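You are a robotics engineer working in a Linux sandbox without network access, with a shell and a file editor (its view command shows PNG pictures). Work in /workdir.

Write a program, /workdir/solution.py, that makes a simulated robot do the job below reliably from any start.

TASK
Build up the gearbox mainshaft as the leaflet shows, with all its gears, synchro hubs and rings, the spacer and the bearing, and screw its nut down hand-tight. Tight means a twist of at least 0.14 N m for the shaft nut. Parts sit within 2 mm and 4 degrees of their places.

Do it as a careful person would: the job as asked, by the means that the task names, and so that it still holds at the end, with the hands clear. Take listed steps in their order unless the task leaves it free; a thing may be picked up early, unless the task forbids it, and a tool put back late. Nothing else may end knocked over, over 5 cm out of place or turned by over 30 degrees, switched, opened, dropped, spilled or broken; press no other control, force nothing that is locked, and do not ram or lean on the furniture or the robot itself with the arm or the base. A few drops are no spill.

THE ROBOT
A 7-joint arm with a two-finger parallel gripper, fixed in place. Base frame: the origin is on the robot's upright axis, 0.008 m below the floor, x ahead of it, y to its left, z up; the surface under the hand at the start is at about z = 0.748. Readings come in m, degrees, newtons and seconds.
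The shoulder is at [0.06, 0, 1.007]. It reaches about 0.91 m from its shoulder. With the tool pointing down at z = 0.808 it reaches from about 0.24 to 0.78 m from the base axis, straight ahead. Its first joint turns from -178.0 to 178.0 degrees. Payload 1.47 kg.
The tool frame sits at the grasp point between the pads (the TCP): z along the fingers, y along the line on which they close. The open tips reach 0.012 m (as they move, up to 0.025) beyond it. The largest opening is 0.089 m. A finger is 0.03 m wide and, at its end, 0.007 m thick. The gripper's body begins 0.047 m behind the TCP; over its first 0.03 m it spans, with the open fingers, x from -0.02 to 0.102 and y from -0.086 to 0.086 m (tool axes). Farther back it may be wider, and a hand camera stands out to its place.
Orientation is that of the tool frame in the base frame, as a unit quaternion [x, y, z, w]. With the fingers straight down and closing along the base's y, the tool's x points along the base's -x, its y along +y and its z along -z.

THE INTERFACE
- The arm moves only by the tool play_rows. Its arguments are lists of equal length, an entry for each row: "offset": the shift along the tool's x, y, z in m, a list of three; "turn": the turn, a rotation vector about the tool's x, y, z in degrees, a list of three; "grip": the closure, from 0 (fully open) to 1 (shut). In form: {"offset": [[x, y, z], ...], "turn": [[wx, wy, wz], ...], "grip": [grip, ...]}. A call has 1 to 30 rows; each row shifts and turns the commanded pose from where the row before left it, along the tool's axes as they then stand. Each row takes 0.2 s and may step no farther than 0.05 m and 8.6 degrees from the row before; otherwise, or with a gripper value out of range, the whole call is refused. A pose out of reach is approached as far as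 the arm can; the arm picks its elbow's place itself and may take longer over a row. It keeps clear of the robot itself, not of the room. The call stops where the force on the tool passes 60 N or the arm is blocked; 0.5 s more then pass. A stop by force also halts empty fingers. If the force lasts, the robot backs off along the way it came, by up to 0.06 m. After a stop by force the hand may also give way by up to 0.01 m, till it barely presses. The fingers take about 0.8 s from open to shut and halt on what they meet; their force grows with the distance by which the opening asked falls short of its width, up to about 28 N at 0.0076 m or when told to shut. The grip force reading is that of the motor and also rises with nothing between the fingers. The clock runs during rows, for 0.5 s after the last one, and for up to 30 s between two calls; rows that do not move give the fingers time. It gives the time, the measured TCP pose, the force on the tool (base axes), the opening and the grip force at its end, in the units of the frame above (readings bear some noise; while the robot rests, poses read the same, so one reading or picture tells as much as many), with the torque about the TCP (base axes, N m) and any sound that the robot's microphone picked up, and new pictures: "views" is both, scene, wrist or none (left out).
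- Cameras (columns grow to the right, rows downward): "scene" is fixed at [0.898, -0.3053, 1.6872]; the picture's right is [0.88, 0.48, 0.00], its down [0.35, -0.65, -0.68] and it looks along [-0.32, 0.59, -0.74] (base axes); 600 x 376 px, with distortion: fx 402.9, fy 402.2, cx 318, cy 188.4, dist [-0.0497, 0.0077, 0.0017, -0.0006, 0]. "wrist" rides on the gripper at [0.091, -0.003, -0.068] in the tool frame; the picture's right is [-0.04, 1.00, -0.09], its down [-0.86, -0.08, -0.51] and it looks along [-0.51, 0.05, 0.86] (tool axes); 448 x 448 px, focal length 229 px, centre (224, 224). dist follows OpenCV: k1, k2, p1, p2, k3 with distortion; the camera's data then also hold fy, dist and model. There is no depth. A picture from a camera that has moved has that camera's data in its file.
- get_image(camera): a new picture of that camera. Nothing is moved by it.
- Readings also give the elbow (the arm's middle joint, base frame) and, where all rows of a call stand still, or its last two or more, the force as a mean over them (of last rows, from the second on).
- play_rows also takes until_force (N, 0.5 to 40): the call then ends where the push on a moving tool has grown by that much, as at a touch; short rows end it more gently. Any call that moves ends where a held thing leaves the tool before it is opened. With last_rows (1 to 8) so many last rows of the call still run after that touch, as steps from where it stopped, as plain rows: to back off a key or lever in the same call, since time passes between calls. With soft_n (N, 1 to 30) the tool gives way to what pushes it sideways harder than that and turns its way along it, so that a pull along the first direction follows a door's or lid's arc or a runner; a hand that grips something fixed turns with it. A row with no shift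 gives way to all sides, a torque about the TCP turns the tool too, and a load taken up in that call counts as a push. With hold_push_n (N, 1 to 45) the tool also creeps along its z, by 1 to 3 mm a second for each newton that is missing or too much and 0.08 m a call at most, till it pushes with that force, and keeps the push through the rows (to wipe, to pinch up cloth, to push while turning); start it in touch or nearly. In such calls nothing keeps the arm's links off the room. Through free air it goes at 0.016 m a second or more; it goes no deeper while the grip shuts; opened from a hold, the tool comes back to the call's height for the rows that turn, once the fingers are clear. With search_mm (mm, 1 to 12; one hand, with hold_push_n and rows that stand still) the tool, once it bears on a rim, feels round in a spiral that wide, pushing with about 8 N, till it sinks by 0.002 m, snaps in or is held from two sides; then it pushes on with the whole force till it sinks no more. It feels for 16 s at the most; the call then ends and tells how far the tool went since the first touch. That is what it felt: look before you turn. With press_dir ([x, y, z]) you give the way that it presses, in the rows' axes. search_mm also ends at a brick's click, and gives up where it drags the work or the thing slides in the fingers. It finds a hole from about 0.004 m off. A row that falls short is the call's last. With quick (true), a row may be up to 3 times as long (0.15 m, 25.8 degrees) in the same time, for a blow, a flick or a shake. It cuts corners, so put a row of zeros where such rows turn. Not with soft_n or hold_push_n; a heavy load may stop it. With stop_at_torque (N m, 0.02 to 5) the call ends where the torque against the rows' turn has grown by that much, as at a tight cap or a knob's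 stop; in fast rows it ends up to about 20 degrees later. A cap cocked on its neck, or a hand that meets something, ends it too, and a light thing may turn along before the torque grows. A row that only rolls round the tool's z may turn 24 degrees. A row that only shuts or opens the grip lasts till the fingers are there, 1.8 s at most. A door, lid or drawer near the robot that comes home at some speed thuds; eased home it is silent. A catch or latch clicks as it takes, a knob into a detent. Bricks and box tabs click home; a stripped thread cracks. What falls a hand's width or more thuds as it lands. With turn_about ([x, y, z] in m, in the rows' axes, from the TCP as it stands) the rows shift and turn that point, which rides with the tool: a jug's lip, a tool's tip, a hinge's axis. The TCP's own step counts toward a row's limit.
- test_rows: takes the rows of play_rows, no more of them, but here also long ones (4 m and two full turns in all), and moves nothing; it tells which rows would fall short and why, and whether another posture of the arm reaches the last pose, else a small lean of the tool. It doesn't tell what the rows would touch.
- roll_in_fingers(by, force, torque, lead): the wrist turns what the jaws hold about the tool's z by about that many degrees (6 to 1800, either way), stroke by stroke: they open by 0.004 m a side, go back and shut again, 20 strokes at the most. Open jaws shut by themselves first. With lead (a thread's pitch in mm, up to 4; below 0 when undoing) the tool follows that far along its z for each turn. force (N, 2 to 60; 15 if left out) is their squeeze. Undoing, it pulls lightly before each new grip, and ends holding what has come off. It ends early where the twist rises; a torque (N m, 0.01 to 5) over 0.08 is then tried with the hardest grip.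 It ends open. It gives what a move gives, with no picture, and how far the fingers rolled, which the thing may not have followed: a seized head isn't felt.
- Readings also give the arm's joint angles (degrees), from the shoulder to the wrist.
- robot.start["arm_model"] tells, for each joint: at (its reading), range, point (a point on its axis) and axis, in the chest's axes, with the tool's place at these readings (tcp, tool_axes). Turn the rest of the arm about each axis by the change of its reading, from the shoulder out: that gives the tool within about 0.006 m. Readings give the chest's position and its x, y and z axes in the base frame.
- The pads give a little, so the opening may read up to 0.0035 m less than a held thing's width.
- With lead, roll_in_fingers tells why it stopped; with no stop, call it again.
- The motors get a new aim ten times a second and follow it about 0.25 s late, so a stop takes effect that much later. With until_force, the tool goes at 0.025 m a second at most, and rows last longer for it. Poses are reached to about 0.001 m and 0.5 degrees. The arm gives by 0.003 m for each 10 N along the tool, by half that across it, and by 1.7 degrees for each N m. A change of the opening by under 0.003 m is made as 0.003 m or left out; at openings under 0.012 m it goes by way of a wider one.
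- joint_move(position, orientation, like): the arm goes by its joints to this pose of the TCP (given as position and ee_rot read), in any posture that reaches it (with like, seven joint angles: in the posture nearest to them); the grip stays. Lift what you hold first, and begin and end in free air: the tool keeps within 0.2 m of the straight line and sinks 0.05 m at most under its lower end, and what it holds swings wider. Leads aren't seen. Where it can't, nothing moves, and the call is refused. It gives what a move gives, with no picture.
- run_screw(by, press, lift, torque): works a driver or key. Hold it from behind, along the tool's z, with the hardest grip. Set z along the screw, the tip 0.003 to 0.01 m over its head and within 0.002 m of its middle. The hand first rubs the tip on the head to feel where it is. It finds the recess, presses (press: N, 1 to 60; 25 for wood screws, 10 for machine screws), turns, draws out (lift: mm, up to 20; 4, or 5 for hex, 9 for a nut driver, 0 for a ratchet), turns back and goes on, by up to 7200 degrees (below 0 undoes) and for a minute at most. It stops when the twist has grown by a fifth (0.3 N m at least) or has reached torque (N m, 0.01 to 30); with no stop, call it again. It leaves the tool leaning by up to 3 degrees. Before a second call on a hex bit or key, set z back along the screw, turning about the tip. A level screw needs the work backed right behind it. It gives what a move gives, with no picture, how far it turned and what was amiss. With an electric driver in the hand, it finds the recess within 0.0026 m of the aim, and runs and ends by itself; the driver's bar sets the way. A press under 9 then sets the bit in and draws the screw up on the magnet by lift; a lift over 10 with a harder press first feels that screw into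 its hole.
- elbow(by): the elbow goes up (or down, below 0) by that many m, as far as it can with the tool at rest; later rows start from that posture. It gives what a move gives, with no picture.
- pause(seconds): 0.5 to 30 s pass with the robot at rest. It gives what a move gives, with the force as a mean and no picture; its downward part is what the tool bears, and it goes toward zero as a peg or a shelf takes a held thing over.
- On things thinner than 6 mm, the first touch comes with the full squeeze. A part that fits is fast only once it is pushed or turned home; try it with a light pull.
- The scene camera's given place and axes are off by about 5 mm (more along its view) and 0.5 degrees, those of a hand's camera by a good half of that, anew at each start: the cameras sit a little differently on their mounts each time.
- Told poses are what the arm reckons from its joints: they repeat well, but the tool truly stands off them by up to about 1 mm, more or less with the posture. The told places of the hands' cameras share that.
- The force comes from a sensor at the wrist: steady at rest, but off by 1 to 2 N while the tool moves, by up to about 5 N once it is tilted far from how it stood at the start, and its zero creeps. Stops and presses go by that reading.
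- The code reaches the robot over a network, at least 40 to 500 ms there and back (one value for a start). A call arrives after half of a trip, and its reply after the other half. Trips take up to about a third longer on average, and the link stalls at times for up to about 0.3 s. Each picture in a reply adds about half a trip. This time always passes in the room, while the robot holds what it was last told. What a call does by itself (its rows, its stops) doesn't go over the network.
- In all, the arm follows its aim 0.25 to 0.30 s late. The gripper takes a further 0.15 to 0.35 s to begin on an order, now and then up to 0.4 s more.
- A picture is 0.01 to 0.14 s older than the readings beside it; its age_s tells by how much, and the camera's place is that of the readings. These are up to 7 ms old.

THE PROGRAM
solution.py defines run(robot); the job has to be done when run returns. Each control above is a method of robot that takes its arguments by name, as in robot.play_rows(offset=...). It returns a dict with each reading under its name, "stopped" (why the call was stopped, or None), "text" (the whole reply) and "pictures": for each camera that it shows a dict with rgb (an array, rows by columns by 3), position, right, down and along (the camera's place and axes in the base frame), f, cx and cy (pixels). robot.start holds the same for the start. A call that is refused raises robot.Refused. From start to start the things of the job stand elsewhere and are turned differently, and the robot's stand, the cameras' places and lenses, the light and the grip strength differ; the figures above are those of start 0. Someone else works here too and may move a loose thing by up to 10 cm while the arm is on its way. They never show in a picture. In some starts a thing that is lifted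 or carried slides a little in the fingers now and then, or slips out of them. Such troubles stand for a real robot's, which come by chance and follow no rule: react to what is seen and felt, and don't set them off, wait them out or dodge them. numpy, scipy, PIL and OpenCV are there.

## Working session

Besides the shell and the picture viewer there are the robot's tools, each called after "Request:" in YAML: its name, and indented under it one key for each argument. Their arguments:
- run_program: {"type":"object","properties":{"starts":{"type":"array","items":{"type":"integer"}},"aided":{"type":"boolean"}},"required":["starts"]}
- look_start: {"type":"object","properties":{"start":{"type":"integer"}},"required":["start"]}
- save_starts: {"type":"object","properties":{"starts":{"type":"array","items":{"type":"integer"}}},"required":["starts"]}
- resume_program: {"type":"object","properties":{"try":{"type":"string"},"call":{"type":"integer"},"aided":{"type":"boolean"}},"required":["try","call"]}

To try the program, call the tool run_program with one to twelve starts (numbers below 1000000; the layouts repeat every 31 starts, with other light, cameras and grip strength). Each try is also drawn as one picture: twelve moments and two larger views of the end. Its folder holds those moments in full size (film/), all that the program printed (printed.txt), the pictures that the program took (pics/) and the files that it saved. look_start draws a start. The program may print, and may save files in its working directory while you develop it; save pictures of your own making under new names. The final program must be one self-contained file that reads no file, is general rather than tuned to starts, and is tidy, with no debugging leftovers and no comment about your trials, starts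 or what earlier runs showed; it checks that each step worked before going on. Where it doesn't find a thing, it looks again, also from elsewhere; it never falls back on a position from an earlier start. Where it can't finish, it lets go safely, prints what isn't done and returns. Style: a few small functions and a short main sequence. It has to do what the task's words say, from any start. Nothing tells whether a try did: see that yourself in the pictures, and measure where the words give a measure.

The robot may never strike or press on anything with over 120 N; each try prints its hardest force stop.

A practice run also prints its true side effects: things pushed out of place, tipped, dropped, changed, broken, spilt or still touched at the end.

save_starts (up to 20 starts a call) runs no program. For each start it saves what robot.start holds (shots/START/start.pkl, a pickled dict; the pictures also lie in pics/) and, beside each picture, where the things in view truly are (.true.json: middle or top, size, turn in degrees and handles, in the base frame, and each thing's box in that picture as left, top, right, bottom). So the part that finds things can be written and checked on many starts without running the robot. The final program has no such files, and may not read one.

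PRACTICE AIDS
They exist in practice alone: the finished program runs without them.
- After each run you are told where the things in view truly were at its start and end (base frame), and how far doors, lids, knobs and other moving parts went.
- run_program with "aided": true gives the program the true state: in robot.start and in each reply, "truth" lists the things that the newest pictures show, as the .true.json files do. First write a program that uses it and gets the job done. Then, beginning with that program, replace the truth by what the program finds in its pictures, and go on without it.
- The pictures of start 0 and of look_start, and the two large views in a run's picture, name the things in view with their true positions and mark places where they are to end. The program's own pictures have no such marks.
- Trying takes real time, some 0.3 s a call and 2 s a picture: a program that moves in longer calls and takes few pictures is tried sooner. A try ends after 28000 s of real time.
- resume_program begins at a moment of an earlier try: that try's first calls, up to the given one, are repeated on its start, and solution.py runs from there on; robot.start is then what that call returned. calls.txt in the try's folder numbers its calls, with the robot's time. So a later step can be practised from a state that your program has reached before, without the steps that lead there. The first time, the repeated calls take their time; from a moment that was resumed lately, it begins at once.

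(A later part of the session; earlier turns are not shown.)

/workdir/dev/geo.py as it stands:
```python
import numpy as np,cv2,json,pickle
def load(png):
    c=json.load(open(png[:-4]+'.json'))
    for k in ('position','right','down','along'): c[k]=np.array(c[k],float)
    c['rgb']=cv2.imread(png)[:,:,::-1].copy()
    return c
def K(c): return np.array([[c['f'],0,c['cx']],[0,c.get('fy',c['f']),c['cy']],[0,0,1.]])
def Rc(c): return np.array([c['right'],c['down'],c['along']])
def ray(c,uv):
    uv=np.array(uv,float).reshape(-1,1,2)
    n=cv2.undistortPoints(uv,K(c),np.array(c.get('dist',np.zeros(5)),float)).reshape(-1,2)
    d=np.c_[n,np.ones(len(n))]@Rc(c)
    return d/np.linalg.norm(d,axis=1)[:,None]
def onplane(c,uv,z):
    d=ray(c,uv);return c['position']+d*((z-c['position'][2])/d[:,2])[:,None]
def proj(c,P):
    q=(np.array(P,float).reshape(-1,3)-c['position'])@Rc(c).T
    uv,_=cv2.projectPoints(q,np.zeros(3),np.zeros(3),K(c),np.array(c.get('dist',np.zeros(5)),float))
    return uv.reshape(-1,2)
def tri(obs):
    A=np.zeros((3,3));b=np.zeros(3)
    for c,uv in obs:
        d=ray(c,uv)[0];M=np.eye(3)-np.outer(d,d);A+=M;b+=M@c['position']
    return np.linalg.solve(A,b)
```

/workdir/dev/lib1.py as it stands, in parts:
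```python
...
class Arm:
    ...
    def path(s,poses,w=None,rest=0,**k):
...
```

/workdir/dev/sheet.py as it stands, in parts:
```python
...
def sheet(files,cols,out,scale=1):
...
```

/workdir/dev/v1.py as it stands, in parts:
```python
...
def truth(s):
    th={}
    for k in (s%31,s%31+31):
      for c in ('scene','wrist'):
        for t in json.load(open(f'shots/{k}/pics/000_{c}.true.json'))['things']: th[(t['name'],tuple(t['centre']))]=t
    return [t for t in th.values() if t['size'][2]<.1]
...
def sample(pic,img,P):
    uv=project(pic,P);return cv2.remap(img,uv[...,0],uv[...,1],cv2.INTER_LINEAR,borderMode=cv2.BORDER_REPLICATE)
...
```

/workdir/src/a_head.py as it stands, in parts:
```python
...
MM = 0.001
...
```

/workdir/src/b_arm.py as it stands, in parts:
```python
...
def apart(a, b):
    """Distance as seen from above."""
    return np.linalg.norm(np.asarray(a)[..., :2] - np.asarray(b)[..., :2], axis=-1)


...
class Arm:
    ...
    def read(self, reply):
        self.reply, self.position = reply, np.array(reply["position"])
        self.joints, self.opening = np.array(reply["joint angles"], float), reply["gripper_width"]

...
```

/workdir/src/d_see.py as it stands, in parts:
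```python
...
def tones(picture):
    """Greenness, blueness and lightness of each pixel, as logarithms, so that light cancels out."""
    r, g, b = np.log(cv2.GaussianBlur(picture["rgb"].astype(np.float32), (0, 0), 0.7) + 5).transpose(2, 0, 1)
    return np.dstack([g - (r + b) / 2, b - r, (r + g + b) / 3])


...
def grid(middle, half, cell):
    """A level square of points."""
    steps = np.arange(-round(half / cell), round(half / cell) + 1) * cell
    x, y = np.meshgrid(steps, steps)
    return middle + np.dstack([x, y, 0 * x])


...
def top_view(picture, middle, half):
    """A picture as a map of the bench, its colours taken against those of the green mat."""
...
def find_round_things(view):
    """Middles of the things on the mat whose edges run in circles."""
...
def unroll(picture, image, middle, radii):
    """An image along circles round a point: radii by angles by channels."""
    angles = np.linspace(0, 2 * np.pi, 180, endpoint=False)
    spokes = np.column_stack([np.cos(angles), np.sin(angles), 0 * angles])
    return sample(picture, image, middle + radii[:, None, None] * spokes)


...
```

```bash
cd /workdir && cat src/e_find.py dev/t_collect.py; ls runs
```

```text
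# ---------------------------------------------------------------- finding things

def overview(arm, bench, heading, reach=0.5):
    """A picture of the bench from high up."""
    rise(arm, bench)
    place = SHOULDER + reach * level(heading) + (bench.z + TRAVEL + 0.015) * UP
    arm.swing(np.r_[place, heading, -20], [heading, 0, 0, 80, 0, 60, 0])
    if arm.width < OPEN:
        arm.jaws(OPEN)
    return arm.picture()


def view_under(picture, height):
    return top_view(picture, np.r_[picture["position"][:2], height], 0.36)


def find_stand(arm, bench):
    """Look along the bench, from where the hand is outward, until the stand is right below."""
    start = bearing(arm.position)
    for heading in sorted(range(-100, 101, 25), key=lambda heading: abs(heading - start)):
        sure, place = find_plate(view_under(overview(arm, bench, heading), bench.z))
        if sure > 0.3:
            picture = overview(arm, bench, bearing(place), np.clip(apart(place, SHOULDER) - 0.06, 0.35, 0.58))
            sure, bench.shaft = find_plate(view_under(picture, bench.z))
            if sure > 0.35:
                return
    raise Trouble("the shaft's stand is not to be seen")


def map_bench(bench, pictures):
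    """Note the mat's free places and far border. Gives the places of the round things on it."""
    middle = np.r_[bench.shaft[:2], bench.z]
    views = [top_view(picture, middle, 0.75) for picture in pictures]
    points = views[0].points
    pieces, _ = ndimage.label(ndimage.binary_opening(np.any([view.mat for view in views], axis=0), iterations=3))
    mat = np.isin(pieces, pieces[(apart(points, middle) < 0.12) & (pieces > 0)])
    bench.free = points[::10, ::10][ndimage.distance_transform_edt(mat)[::10, ::10] * CELL > 0.065]
    inside = points[mat]
    inside = inside[np.argsort(-apart(inside, SHOULDER))]
    fence = inside[np.unique(np.round(bearing(inside.T) / 1.5), return_index=True)[1]]
    bench.fence = fence[apart(fence, middle) > 0.12]
    sights = [(apart(place, picture["position"]), np.r_[place[:2], bench.z]) for picture in pictures
              for place in find_round_things(view_under(picture, bench.z + 0.012))]
    places = []
    for _, place in sorted(sights, key=lambda sight: sight[0]):
        cell = np.unravel_index(apart(points, place).argmin(), mat.shape)
        bare = any(view.mat[cell[0] - 9:cell[0] + 10, cell[1] - 9:cell[1] + 10].all()
                   and view.tones[cell[0] - 9:cell[0] + 10, cell[1] - 9:cell[1] + 10, 2].std() < 0.08 for view in views)
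        if not bare and apart(place, middle) > 0.04 and all(apart(place, other) > 0.03 for other in places):
            places.append(place)
    return places


def survey(arm, bench, reach=0.5):
    headings = bearing(bench.shaft) + np.array([-48, -24, 0, 24, 48])
    return [overview(arm, bench, heading, reach) for heading in headings]


def plan_looks(arm, bench, place, asides=(0, 40, -40, 70, -70, 100, -100, 130, -130, 160, -160)):
    """Clear approaches that put the camera right over a place."""
    for aside, lean in [(aside, LOOK_LEAN) for aside in asides] + [(asides[0], LOOK_LEAN - 15)]:
        pose = np.r_[place[:2], bench.z + LOOK_HEIGHT, bearing(place) + aside, lean]
        pose = shifted(pose, -axes(pose) @ arm.camera + squint_at(bench, pose[3]))
        approach = plan_approach(arm, bench, pose, OPEN)
        if approach and approach.room > 0.008:
            yield approach


def squint_at(bench, heading):
    error = bench.squint * np.exp(1j * np.radians(heading))
    return np.array([error.real, error.imag, 0])


def look_closely(arm, bench, approach):
    """The thing under the camera at an approach's end, or None."""
    come_down(arm, bench, approach, OPEN)
    arm.move(approach.route[2])
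    picture = arm.picture()
    picture = dict(picture, position=picture["position"] - squint_at(bench, arm.pose[3]))
    below = np.r_[picture["position"][:2], bench.z + 0.016]
    places = [place for place in find_round_things(top_view(picture, below, 0.15)) if apart(place, below) < 0.03]
    if not places:
        return None
    place = centre(picture, min(places, key=lambda place: apart(place, below)))
    return recognise(picture, place, bench)


def feel_bench(arm, bench):
    """Touch the bench on a free place near the stand."""
    for place in sorted(bench.free, key=lambda place: apart(place, bench.shaft) + apart(place, SHOULDER))[::5]:
        for aside in (110, -110):
            pose = corners_at(place + 0.02 * UP, bearing(place) + aside, CARRY_LEAN, 0.05)
            approach = plan_approach(arm, bench, shifted(pose, -0.02 * UP), 0.05)
            if approach and approach.room > 0.02:
                come_down(arm, bench, approach, 0.05)
                if not arm.feel(-0.09 * UP):
                    raise Trouble("the bench is not to be felt")
                bench.z = arm.corner_height()
                return
    raise Trouble("there is no free place on the bench")


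def at_shaft(bench, height, side, width):
    """The leaning pose, on the left (1) or right (-1), with the fingers' corners astride the shaft."""
    return corners_at(bench.on_shaft(height), bearing(bench.shaft) + 120 * side, CARRY_LEAN, width)


def go_over_shaft(arm, bench, side, width):
    pose = at_shaft(bench, 0, side, width)
    pose[2] = bench.z + TRAVEL
    rise(arm, bench)
    arm.swing(pose, [bearing(pose) + 15 * side, 0, 0, 100, -45 * side, 65, -95 * side])
    arm.width = width
    arm.move(at_shaft(bench, SHAFT_HEIGHT + 10, side, width))


def feel_axis(arm, bench, side):
    """Touch the shaft with either finger. Gives the direction, and the axis's place along it."""
    go_over_shaft(arm, bench, side, 0.06)
    across, sides = axes(arm.pose)[:, 1], []
    arm.move(shifted(arm.pose, -0.003 * level(arm.pose[3])))
    if arm.feel(-48 * bench.unit * UP, step=0.005):
        raise Trouble("the fingers do not pass the shaft")
    start = arm.pose
    for sign in (1, -1):
        if not arm.feel(0.04 * sign * across):
            raise Trouble("the shaft is not to be felt")
        sides.append(arm.position @ across)
        arm.move(start)
    bench.shaft = bench.shaft + (np.mean(sides) - bench.shaft @ across) * across
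    return across[:2], np.mean(sides)


def feel_shaft(arm, bench):
    """Feel the shaft's height, which gives the scale of all parts, and its axis."""
    rise(arm, bench)
    outward = bearing(bench.shaft)
    arm.swing(np.r_[bench.shaft[:2], bench.z + TRAVEL - 0.04, outward, 0], [outward, 20, 0, 60, 0, 100, 0])
    arm.jaws(0)
    if not arm.feel(-0.1 * UP, step=0.004):
        raise Trouble("the shaft's tip is not to be felt")
    bench.unit = (arm.corner_height() - bench.z) / SHAFT_HEIGHT
    directions, places = zip(*[feel_axis(arm, bench, side) for side in (1, -1)])
    bench.shaft = np.r_[np.linalg.solve(directions, places), bench.z]


def recognise(picture, place, bench):
    LOOKS.append((picture,place,bench.z,bench.unit))
    return Thing(place,None,0)
LOOKS=[]
def run(robot):
    import pickle,time
    np.set_printoptions(precision=4,suppress=True,linewidth=200)
    arm,bench=Arm(robot),Bench()
    try:
        find_stand(arm,bench);s0=bench.shaft.copy()
        pics=survey(arm,bench)
        bench.things=[Thing(p,None,0) for p in map_bench(bench,pics)]
        feel_bench(arm,bench);feel_shaft(arm,bench)
        bench.things=[Thing(p,None,0) for p in map_bench(bench,pics)]
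        print('z %.4f unit %.4f'%(bench.z,bench.unit*1000),'shaft',bench.shaft,'seen off',(s0-bench.shaft)[:2],'r %.3f'%apart(bench.shaft,SHOULDER),len(bench.things))
        twice=0
        for t in sorted(bench.things,key=lambda t:bearing(t.place)):
            aps=list(plan_looks(arm,bench,t.place,(90,-90))) if twice<2 else []
            if len(aps)==3: twice+=1;aps=aps[:2]
            else: aps=[next(plan_looks(arm,bench,t.place),None)]
            for ap in aps:
                if ap is None: print('no look',t.place);continue
                th=look_closely(arm,bench,ap)
                if th is None: print('nothing',t.place)
                else: LOOKS[-1]+=(arm.pose[3],)
    finally:
        pickle.dump(dict(looks=LOOKS,pics=pics,bench=bench.__dict__|{'things':[t.place for t in bench.things]}),open('data.pkl','wb'))
002_start1
004_start0
005_start0
006_start0
007_start0
008_start0
009_start10
009_start11
009_start3
009_start7
009_start8
009_start9
012_start7
013_start1
013_start10
013_start11
013_start2
013_start3
013_start4
013_start5
013_start6
013_start8
013_start9
```

```bash
cd /workdir && cat dev/sheet.py dev/v1.py; ls start0/pics shots/3 shots/3/pics; cat runs/013_start3/printed.txt
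```

```text
import cv2,sys,numpy as np
def sheet(files,cols,out,scale=1):
    ims=[cv2.imread(f) if isinstance(f,str) else f for f in files]
    ims=[cv2.resize(i,None,fx=scale,fy=scale,interpolation=cv2.INTER_CUBIC if scale>=1 else cv2.INTER_AREA) for i in ims]
    h=max(i.shape[0] for i in ims);w=max(i.shape[1] for i in ims)
    rows=(len(ims)+cols-1)//cols
    S=np.zeros((rows*h,cols*w,3),np.uint8)
    for k,i in enumerate(ims):
        S[k//cols*h:k//cols*h+i.shape[0],k%cols*w:k%cols*w+i.shape[1]]=i
    cv2.imwrite(out,S)
if __name__=='__main__':
    sheet(sys.argv[4:],int(sys.argv[1]),sys.argv[3],float(sys.argv[2]))
import sys,glob,json;sys.path.insert(0,'dev')
import numpy as np,cv2
from geo import load
from sheet import sheet
def truth(s):
    th={}
    for k in (s%31,s%31+31):
      for c in ('scene','wrist'):
        for t in json.load(open(f'shots/{k}/pics/000_{c}.true.json'))['things']: th[(t['name'],tuple(t['centre']))]=t
    return [t for t in th.values() if t['size'][2]<.1]
def project(pic,P):
    q=(P-pic['position'])@np.array([pic['right'],pic['down'],pic['along']]).T
    return (q[...,:2]/np.maximum(q[...,2:],1e-6)*pic['f']+[pic['cx']-.5,pic['cy']-.5]).astype(np.float32)
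def sample(pic,img,P):
    uv=project(pic,P);return cv2.remap(img,uv[...,0],uv[...,1],cv2.INTER_LINEAR,borderMode=cv2.BORDER_REPLICATE)
if __name__=='__main__':
  out=[]
  for s in (3,7,9,11,8,10):
    f=sorted(glob.glob(f'runs/009_start{s}/pics/*wrist.png'))[2];p=load(f)
    L=np.log(cv2.GaussianBlur(p['rgb'].astype(np.float32),(0,0),1.)+5)
    C=np.dstack([L[...,1]-(L[...,0]+L[...,2])/2,(L[...,2]-L[...,0])])[:300]
    c=C.reshape(-1,2);m=np.median(c[c[:,0]>np.percentile(c[:,0],60)],0);print(s,m)
    D=C-m
    vis=lambda x:cv2.applyColorMap(np.clip(128+x*320,0,255).astype(np.uint8),cv2.COLORMAP_JET)
    out+=[vis(D[...,0]),vis(D[...,1])]
  sheet(out,4,'dev/s1.png')
shots/3:
pics
start.pkl

shots/3/pics:
000_scene.json
000_scene.png
000_scene.true.json
000_wrist.json
000_wrist.png
000_wrist.true.json

start0/pics:
000_scene.json
000_scene.png
000_wrist.json
000_wrist.png
z 0.7401 unit 1.0211 shaft [0.5459 0.2623 0.7401] seen off [-0.0018  0.0017] r 0.552 14
nothing [ 0.6976 -0.0994  0.7401]
no look [0.4424 0.7395 0.7401]
```

View /workdir/start0/pics/000_scene.png

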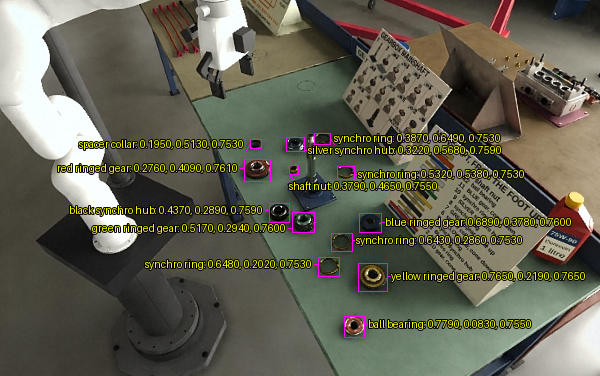

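```bash
cd /workdir && cat > dev/d0.py <<'EOF'
import sys,glob,pickle,json;sys.path.insert(0,'dev')
import numpy as np,cv2
from sheet import sheet
from v1 import truth
np.set_printoptions(precision=4,suppress=True,linewidth=200)
exec(''.join(open(f).read() for f in sorted(glob.glob('src/*.py'))))
def datas():
    for f in sorted(glob.glob('runs/01[23]_start*/data.pkl')):
        s=int(f.split('start')[1].split('/')[0]);yield s,pickle.load(open(f,'rb'))
def looks():
    out=[]
    for s,d in datas():
        T=truth(s)
        for l in d['looks']:
            t=min(T,key=lambda t:apart(t['centre'],l[1]))
            name=t['name'] if apart(t['centre'],l[1])<.012 else 'none'
            out.append(dict(s=s,pic=l[0],place=l[1],z=l[2],unit=l[3],heading=l[4],name=name,t=t))
    return out
EOF
cat > dev/d1.py <<'EOF'
exec(open('dev/d0.py').read())
L=looks()
names=sorted(set(l['name'] for l in L));print({n:sum(l['name']==n for l in L) for n in names})
out=[]
for n in names:
    seen=set();row=[]
    for l in L:
        if l['name']==n and (l['s'] not in seen or n=='none'):
            seen.add(l['s']);im=sample(l['pic'],l['pic']['rgb'],grid(l['place'],.048*l['unit']/MM,.00065*l['unit']/MM))[...,::-1].copy()
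            cv2.putText(im,str(l['s']),(2,12),0,.45,(0,255,255));row.append(im)
    out+=(row+[row[0]*0]*11)[:11]
sheet(out,11,'dev/s1.png')
for s,d in datas():
    e=np.array([(l['place']-l['t']['centre'])[:2]*1000 for l in L if l['s']==s and l['name']!='none']);h=np.array([l['heading'] for l in L if l['s']==s and l['name']!='none'])
    c=(e[:,0]+1j*e[:,1])*np.exp(-1j*np.radians(h));print(s,len(c),np.round(c.mean(),2),np.round(np.abs(c-c.mean()),1))
EOF
python3 dev/d1.py
```

```text
{'ball bearing': 11, 'black synchro hub': 8, 'blue ringed gear': 12, 'green ringed gear': 14, 'red ringed gear': 14, 'shaft nut': 11, 'silver synchro hub': 14, 'spacer collar': 12, 'synchro ring': 49, 'yellow ringed gear': 14}
7 14 (-0.92-2.15j) [0.6 1.  0.3 0.4 0.9 0.5 0.3 0.6 0.3 0.5 0.1 0.7 0.2 0.1]
1 14 (-0.63-2.77j) [0.1 0.7 0.4 1.  1.2 0.3 0.4 0.7 4.5 0.9 0.6 0.9 1.2 0.1]
10 15 (-0.48-2.97j) [0.7 1.  1.7 0.9 0.5 1.  1.5 1.8 1.1 0.6 0.5 0.4 0.2 0.4 0.8]
11 14 (-1.63-1.99j) [0.8 0.9 0.6 0.1 0.3 0.3 0.3 0.6 0.7 0.7 0.2 0.2 0.3 0.6]
2 15 (3.42-0.82j) [2.  1.4 1.6 0.8 2.  0.5 0.9 0.6 0.5 1.2 1.5 0.2 0.8 1.  0.5]
3 14 (-0.55+1.06j) [1.1 0.3 1.2 0.9 0.6 0.5 0.7 0.3 0.1 0.5 0.3 0.3 0.3 0.8]
4 15 (2.93-4.79j) [1.2 1.5 0.3 0.8 1.7 0.6 0.6 0.5 0.2 1.  0.9 0.7 0.6 0.4 0.6]
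5 15 (-1.18-2.72j) [0.8 1.  0.7 1.  0.5 0.5 0.3 0.4 0.8 0.7 0.4 0.1 0.6 0.3 0.1]
6 14 (-0.74-0.62j) [1.1 1.5 0.5 1.3 0.4 0.6 1.8 1.2 0.1 0.7 0.3 0.5 0.8 0.7]
8 15 (-2.18-4.36j) [0.7 0.6 0.7 0.4 0.9 0.7 0.2 0.6 0.9 0.7 0.5 0.9 0.5 0.2 0.4]
9 14 (1.56-0.36j) [0.9 0.9 0.5 0.4 0.4 0.4 0.3 0.4 0.5 1.  0.4 0.7 0.3 0.7]
```

View /workdir/dev/s1.png

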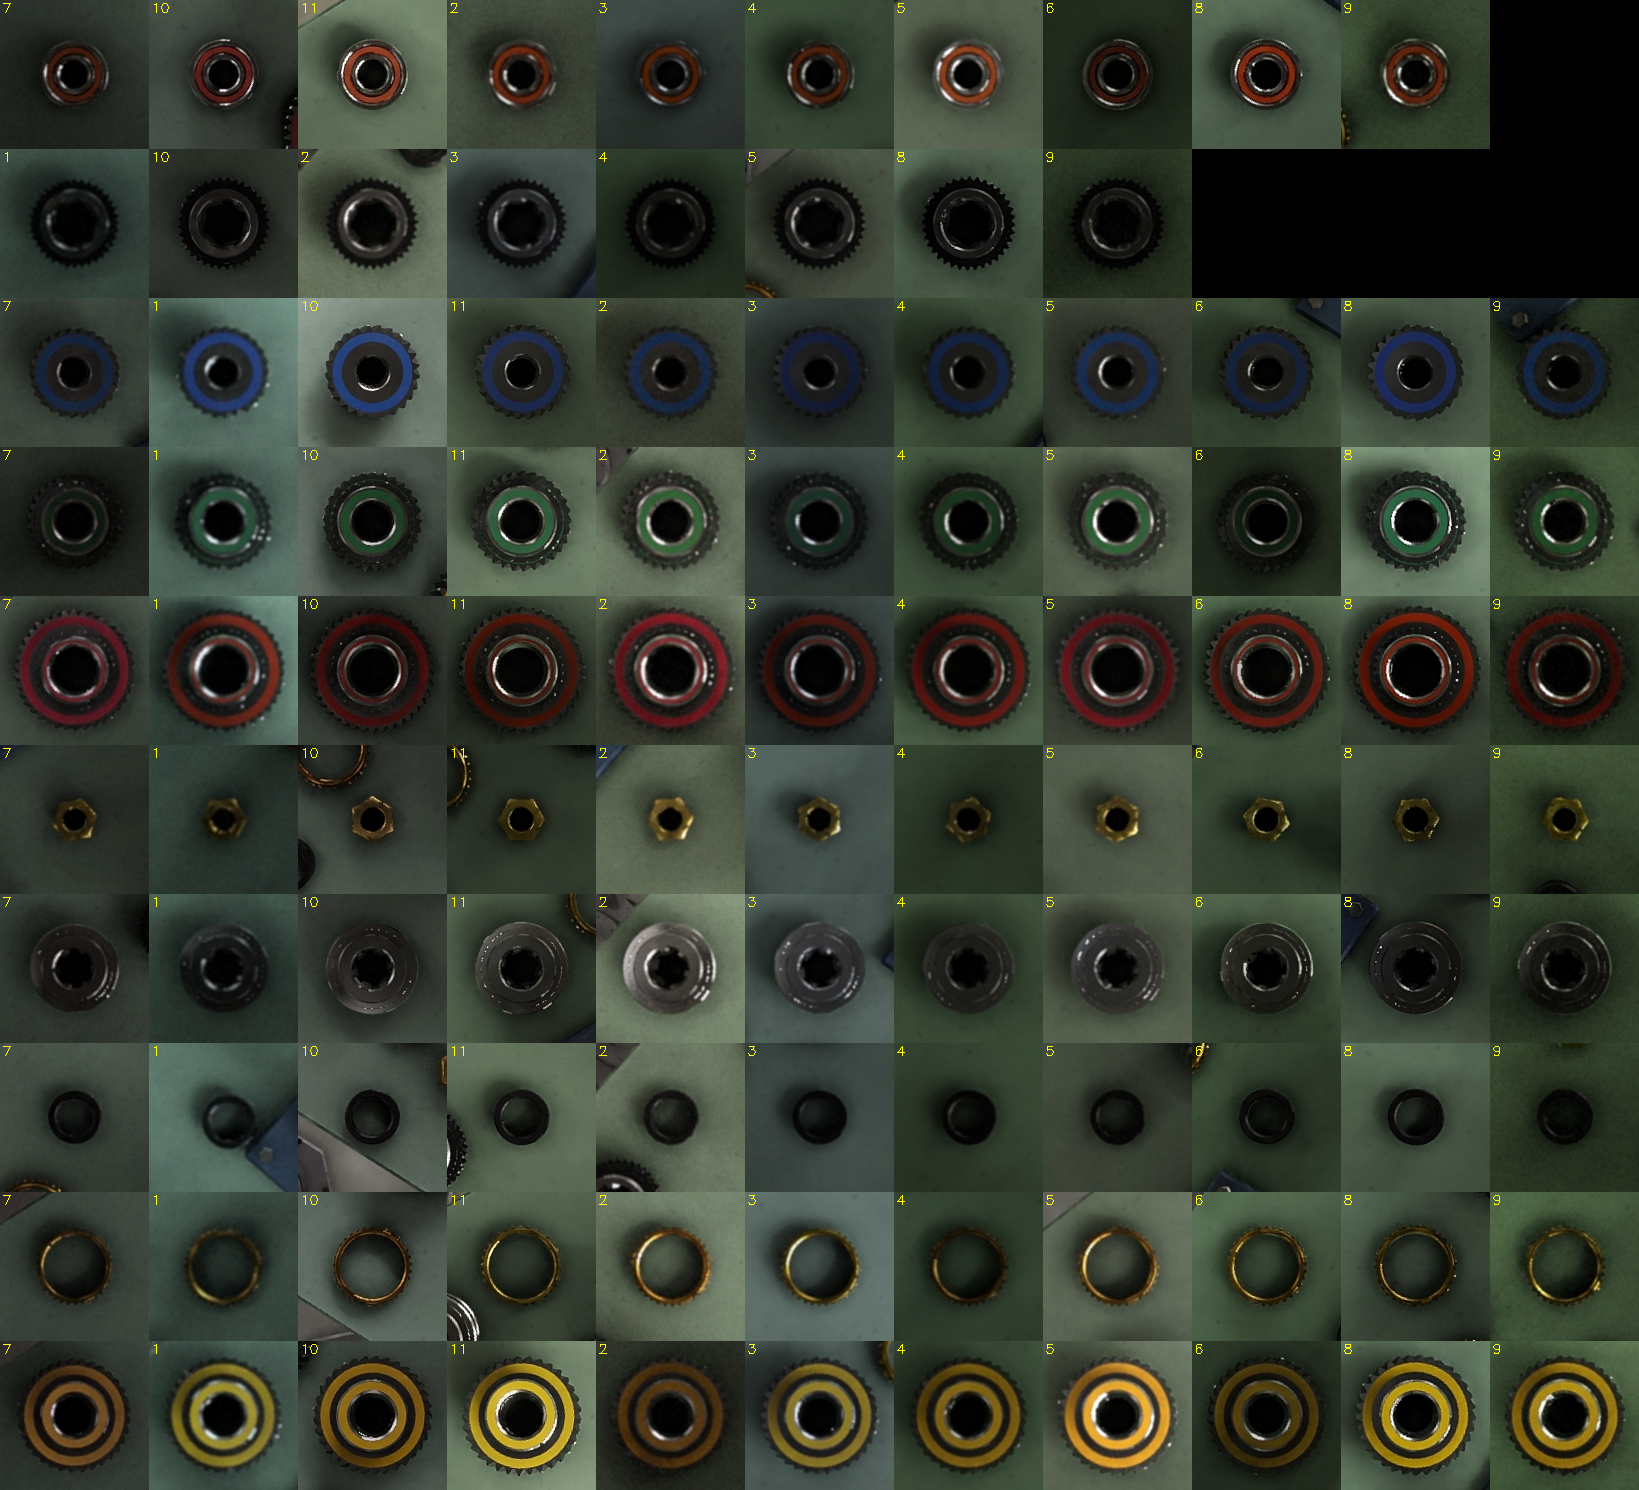

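```bash
cd /workdir && cat > dev/d2.py <<'EOF'
exec(open('dev/d0.py').read())
L=looks()
names=sorted(set(l['name'] for l in L))
R=np.arange(1,50,1.)
W,H=500,130
rows=[]
for n in names:
    ims=[np.full((H,W,3),255,np.uint8) for _ in range(3)]
    for c,im in enumerate(ims):
        for r in range(0,50,5): cv2.line(im,(r*10,0),(r*10,H),(200,200,200) if r%10 else (130,130,130))
        cv2.line(im,(0,H//2),(W,H//2),(150,150,150));cv2.line(im,(0,0),(W,0),(0,0,0));cv2.putText(im,n+' '+'gbl'[c],(2,12),0,.45,(0,0,200))
    for l in L:
        if l['name']!=n: continue
        P=np.median(unroll(l['pic'],tones(l['pic']),l['place'],R*l['unit']),1)
        P[:,2]-=P[-4:,2].mean()
        col=tuple(int(x) for x in np.random.RandomState(l['s']).randint(0,220,3))
        for c,im in enumerate(ims):
            cv2.polylines(im,[np.c_[R*10,H/2-P[:,c]*(60,28,28)[c]].astype(np.int32)],False,col,1,cv2.LINE_AA)
    rows+=ims
sheet(rows,3,'dev/s1.png')
EOF
python3 dev/d2.py
```

```text
(no output)
```

View /workdir/dev/s1.png

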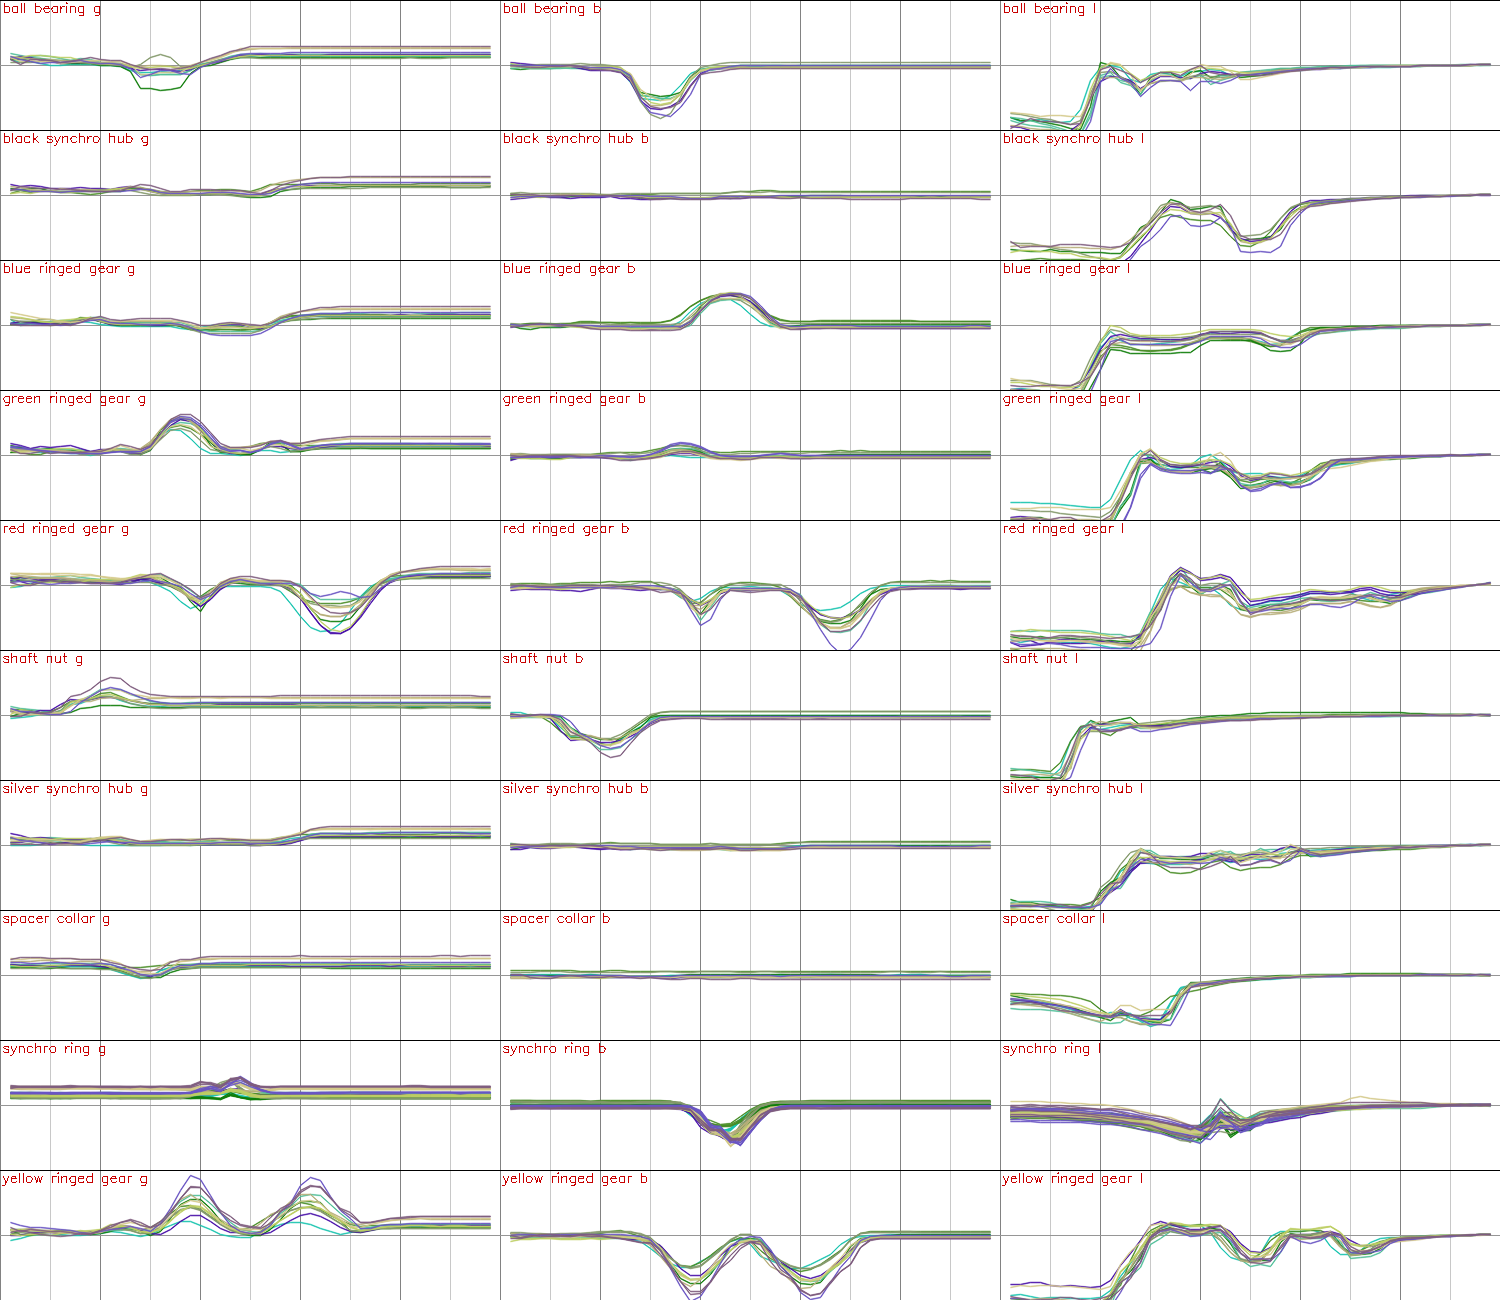

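```bash
cd /workdir && cat > dev/d3.py <<'EOF'
exec(open('dev/d0.py').read())
for s,d in datas():
    T=[t for t in json.load(open(f'shots/{s}/pics/000_scene.true.json'))['things']]
    r=[t for t in T if t['name'].startswith(('red','yellow','green'))]
    p=d['looks'][0][0]
    print(s,'unit %.3f'%(d['bench']['unit']*1000),'z %.4f'%d['bench']['z'],[(t['name'][:3],t['size'],t['centre'][2]) for t in r],p['f'],p.get('fy'),p.get('dist'))
EOF
python3 dev/d3.py; cat runs/013_start1/printed.txt; grep -n . runs/013_start1/calls.txt | sed -n 15,45p | cut -c1-220
```

```text
7 unit 0.976 z 0.7455 [('red', [0.082, 0.082, 0.025], 0.758), ('yel', [0.072, 0.072, 0.033], 0.762), ('gre', [0.065, 0.065, 0.024], 0.757)] 195.2 None None
1 unit 0.967 z 0.7446 [('red', [0.081, 0.081, 0.025], 0.757), ('yel', [0.071, 0.071, 0.033], 0.761), ('gre', [0.065, 0.065, 0.024], 0.756)] 184.6 None None
10 unit 1.079 z 0.7439 [('red', [0.091, 0.091, 0.028], 0.757), ('yel', [0.08, 0.08, 0.037], 0.762), ('gre', [0.072, 0.072, 0.027], 0.757)] 228.1 None None
11 unit 1.050 z 0.7430 [('red', [0.088, 0.088, 0.027], 0.756), ('yel', [0.078, 0.078, 0.036], 0.761), ('gre', [0.07, 0.07, 0.026], 0.756)] 220.8 None None
2 unit 1.072 z 0.7389 [('red', [0.09, 0.09, 0.028], 0.752), ('yel', [0.079, 0.079, 0.036], 0.757), ('gre', [0.072, 0.072, 0.027], 0.752)] 185.2 None None
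3 unit 1.021 z 0.7401 [('red', [0.086, 0.086, 0.027], 0.753), ('yel', [0.075, 0.075, 0.035], 0.757), ('gre', [0.068, 0.068, 0.026], 0.752)] 215.4 None None
4 unit 0.941 z 0.7450 [('red', [0.079, 0.079, 0.024], 0.755), ('yel', [0.07, 0.07, 0.032], 0.759), ('gre', [0.063, 0.063, 0.024], 0.755)] 193.1 None None
5 unit 1.031 z 0.7497 [('red', [0.087, 0.087, 0.027], 0.763), ('yel', [0.076, 0.076, 0.035], 0.767), ('gre', [0.069, 0.069, 0.026], 0.762)] 192.5 None None
6 unit 0.992 z 0.7342 [('red', [0.083, 0.083, 0.026], 0.747), ('yel', [0.073, 0.073, 0.034], 0.751), ('gre', [0.066, 0.066, 0.025], 0.746)] 220.3 None None
8 unit 0.931 z 0.7489 [('red', [0.078, 0.078, 0.024], 0.761), ('yel', [0.069, 0.069, 0.032], 0.765), ('gre', [0.062, 0.062, 0.023], 0.761)] 219.3 None None
9 unit 1.035 z 0.7398 [('red', [0.087, 0.087, 0.027], 0.753), ('yel', [0.077, 0.077, 0.035], 0.757), ('gre', [0.069, 0.069, 0.026], 0.753)] 200.1 None None
z 0.7446 unit 0.9667 shaft [0.4375 0.3528 0.7446] seen off [ 0.004  -0.0012] r 0.517 15
nothing [0.3761 0.3675 0.7446]
nothing [0.2806 0.393  0.7446]
no look [0.4701 0.8135 0.7446]
15:15 23.9 s joint_move
16:16 26.5 s play_rows
17:17 31.3 s play_rows
18:18 34.2 s play_rows
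19:19 37.0 s joint_move
20:20 39.1 s play_rows
21:21 44.0 s play_rows
22:22 45.9 s play_rows
23:23 48.7 s joint_move
24:24 50.2 s play_rows
25:25 51.2 s play_rows
26:26 54.1 s play_rows
27:27 56.9 s play_rows
28:28 58.0 s play_rows
29:29 60.7 s play_rows
30:30 61.8 s play_rows
31:31 63.7 s play_rows
32:32 68.3 s joint_move
33:33 69.8 s play_rows
34:34 70.8 s play_rows
35:35 73.8 s play_rows
36:36 76.7 s play_rows
37:37 77.8 s play_rows
38:38 80.4 s play_rows
39:39 81.5 s play_rows
40:40 84.9 s play_rows
41:41 89.8 s joint_move
42:42 92.0 s play_rows
43:43 93.5 s play_rows
44:44 93.8 s get_image
45:45 96.6 s play_rows
```

```bash
cd /workdir && cat > dev/d3.py <<'EOF'
exec(open('dev/d0.py').read())
L=looks()
R=np.arange(24,42,.1)
for l in L:
    if l['name'].startswith('red'):
        p=l['pic'];P=np.median(unroll(p,tones(p),np.r_[l['place'][:2],l['z']+14*l['unit']],R*l['unit']),1)[:,1];w=np.maximum(P.min()/2-P,0)
        print(l['s'],'h %.4f'%(p['position'][2]-l['z']),'r %.2f'%(w@R/w.sum()),{k:v for k,v in p.items() if k not in('rgb','position','right','down')})
EOF
python3 dev/d3.py; cat runs/013_start1/pics/*wrist.json | head -c 900; echo; cat shots/1/pics/000_wrist.json
```

```text
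7 h 0.1746 r 32.78 {'along': array([ 0.087 , -0.033 , -0.9956]), 'f': 195.2, 'cx': 224.0, 'cy': 224.0, 'age_s': 0.033}
1 h 0.1749 r 33.47 {'along': array([-0.0157, -0.0326, -0.9993]), 'f': 184.6, 'cx': 224.0, 'cy': 224.0, 'age_s': 0.042}
10 h 0.1751 r 33.63 {'along': array([ 0.0208, -0.0668, -0.9976]), 'f': 228.1, 'cx': 224.0, 'cy': 224.0, 'age_s': 0.038}
11 h 0.1751 r 34.13 {'along': array([-0.0359, -0.0313, -0.9989]), 'f': 220.8, 'cx': 224.0, 'cy': 224.0, 'age_s': 0.043}
2 h 0.1759 r 33.91 {'along': array([ 0.0412,  0.0162, -0.999 ]), 'f': 185.2, 'cx': 224.0, 'cy': 224.0, 'age_s': 0.043}
2 h 0.1741 r 33.82 {'along': array([-0.0432, -0.0187, -0.9989]), 'f': 185.2, 'cx': 224.0, 'cy': 224.0, 'age_s': 0.021}
3 h 0.1748 r 33.46 {'along': array([-0.073 ,  0.0064, -0.9974]), 'f': 215.4, 'cx': 224.0, 'cy': 224.0, 'age_s': 0.027}
4 h 0.1746 r 33.94 {'along': array([-0.0529, -0.0554, -0.9971]), 'f': 193.1, 'cx': 224.0, 'cy': 224.0, 'age_s': 0.041}
4 h 0.1746 r 34.02 {'along': array([ 0.0533,  0.0542, -0.9971]), 'f': 193.1, 'cx': 224.0, 'cy': 224.0, 'age_s': 0.03}
5 h 0.1759 r 34.05 {'along': array([-0.0697, -0.0943, -0.9931]), 'f': 192.5, 'cx': 224.0, 'cy': 224.0, 'age_s': 0.04}
6 h 0.1749 r 34.12 {'along': array([-0.0275,  0.0593, -0.9978]), 'f': 220.3, 'cx': 224.0, 'cy': 224.0, 'age_s': 0.12}
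6 h 0.1755 r 34.09 {'along': array([ 0.0296, -0.0661, -0.9973]), 'f': 220.3, 'cx': 224.0, 'cy': 224.0, 'age_s': 0.127}
8 h 0.1747 r 34.86 {'along': array([ 0.0501,  0.0217, -0.9985]), 'f': 219.3, 'cx': 224.0, 'cy': 224.0, 'age_s': 0.031}
9 h 0.1749 r 34.26 {'along': array([-0.0376, -0.0072, -0.9993]), 'f': 200.1, 'cx': 224.0, 'cy': 224.0, 'age_s': 0.048}
{"position": [0.1216, 0.3313, 1.2989], "right": [-0.0597, 0.9982, 0.0015], "down": [0.8557, 0.0504, 0.515], "along": [0.514, 0.032, -0.8571], "f": 184.6, "cx": 224.0, "cy": 224.0, "age_s": 0.045}{"position": [0.2087, 0.5439, 1.2143], "right": [0.9786, -0.205, 0.0196], "down": [-0.2049, -0.9596, 0.1927], "along": [-0.0206, -0.1925, -0.9811], "f": 184.6, "cx": 224.0, "cy": 224.0, "age_s": 0.032}{"position": [0.4435, 0.3595, 1.2145], "right": [0.7248, -0.6886, 0.0215], "down": [-0.6791, -0.7087, 0.1912], "along": [-0.1165, -0.1532, -0.9813], "f": 184.6, "cx": 224.0, "cy": 224.0, "age_s": 0.039}{"position": [0.6208, -0.0541, 1.2155], "right": [-0.0378, -0.9991, 0.0188], "down": [-0.9809, 0.0407, 0.1901], "along": [-0.1906, -0.0113, -0.9816], "f": 184.6, "cx": 224.0, "cy": 224.0, "age_s": 0.026}{"position": [0.5946, 0.179, 1.2151], "right": [0.3731, -0.9277, 0.0182], "down": [-0.9123, -0.3632
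{"position": [0.1216, 0.3313, 1.2989], "right": [-0.0597, 0.9982, 0.0015], "down": [0.8557, 0.0504, 0.515], "along": [0.514, 0.032, -0.8571], "f": 184.6, "cx": 224.0, "cy": 224.0, "age_s": 0.045}
```

```bash
cd /workdir && cat dev/geo.py | head -12; cat > dev/d4.py <<'EOF'
exec(open('dev/d0.py').read())
from geo import load
out=[]
for s,xy in ((3,(.6976,-.0994)),(1,(.3761,.3675)),(1,(.2806,.393)),(9,(.727,-.061))):
    for f in sorted(glob.glob(f'runs/013_start{s}/pics/*wrist.png')):
        p=load(f)
        if apart(p['position'],xy)<.01 and p['position'][2]<1:
            below=np.r_[p['position'][:2],p['position'][2]-.159];v=top_view(p,below,.15)
            print(s,f,[(q-below)[:2] for q in find_round_things(v)])
            out+=[p['rgb'][...,::-1].copy(),cv2.resize(np.dstack([v.mat,v.mat,v.seen]).astype(np.uint8)*255,(448,448))]
sheet(out,4,'dev/s1.png',.8)
EOF
python3 dev/d4.py
```

```text
import numpy as np,cv2,json,pickle
def load(png):
    c=json.load(open(png[:-4]+'.json'))
    for k in ('position','right','down','along'): c[k]=np.array(c[k],float)
    c['rgb']=cv2.imread(png)[:,:,::-1].copy()
    return c
def K(c): return np.array([[c['f'],0,c['cx']],[0,c.get('fy',c['f']),c['cy']],[0,0,1.]])
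def Rc(c): return np.array([c['right'],c['down'],c['along']])
def ray(c,uv):
    uv=np.array(uv,float).reshape(-1,1,2)
    n=cv2.undistortPoints(uv,K(c),np.array(c.get('dist',np.zeros(5)),float)).reshape(-1,2)
    d=np.c_[n,np.ones(len(n))]@Rc(c)
3 runs/013_start3/pics/070_wrist.png [array([ 0.096, -0.044]), array([ 0.   , -0.004]), array([-0.046,  0.122])]
3 runs/013_start3/pics/076_wrist.png [array([ 0.096, -0.042]), array([0.026, 0.062]), array([-0.044,  0.124])]
1 runs/013_start1/pics/108_wrist.png [array([-0.008, -0.138]), array([-0.032, -0.03 ]), array([-0.124,  0.038])]
1 runs/013_start1/pics/126_wrist.png [array([ 0.058, -0.048]), array([-0.026,  0.02 ])]
9 runs/013_start9/pics/057_wrist.png []
9 runs/013_start9/pics/063_wrist.png []
```

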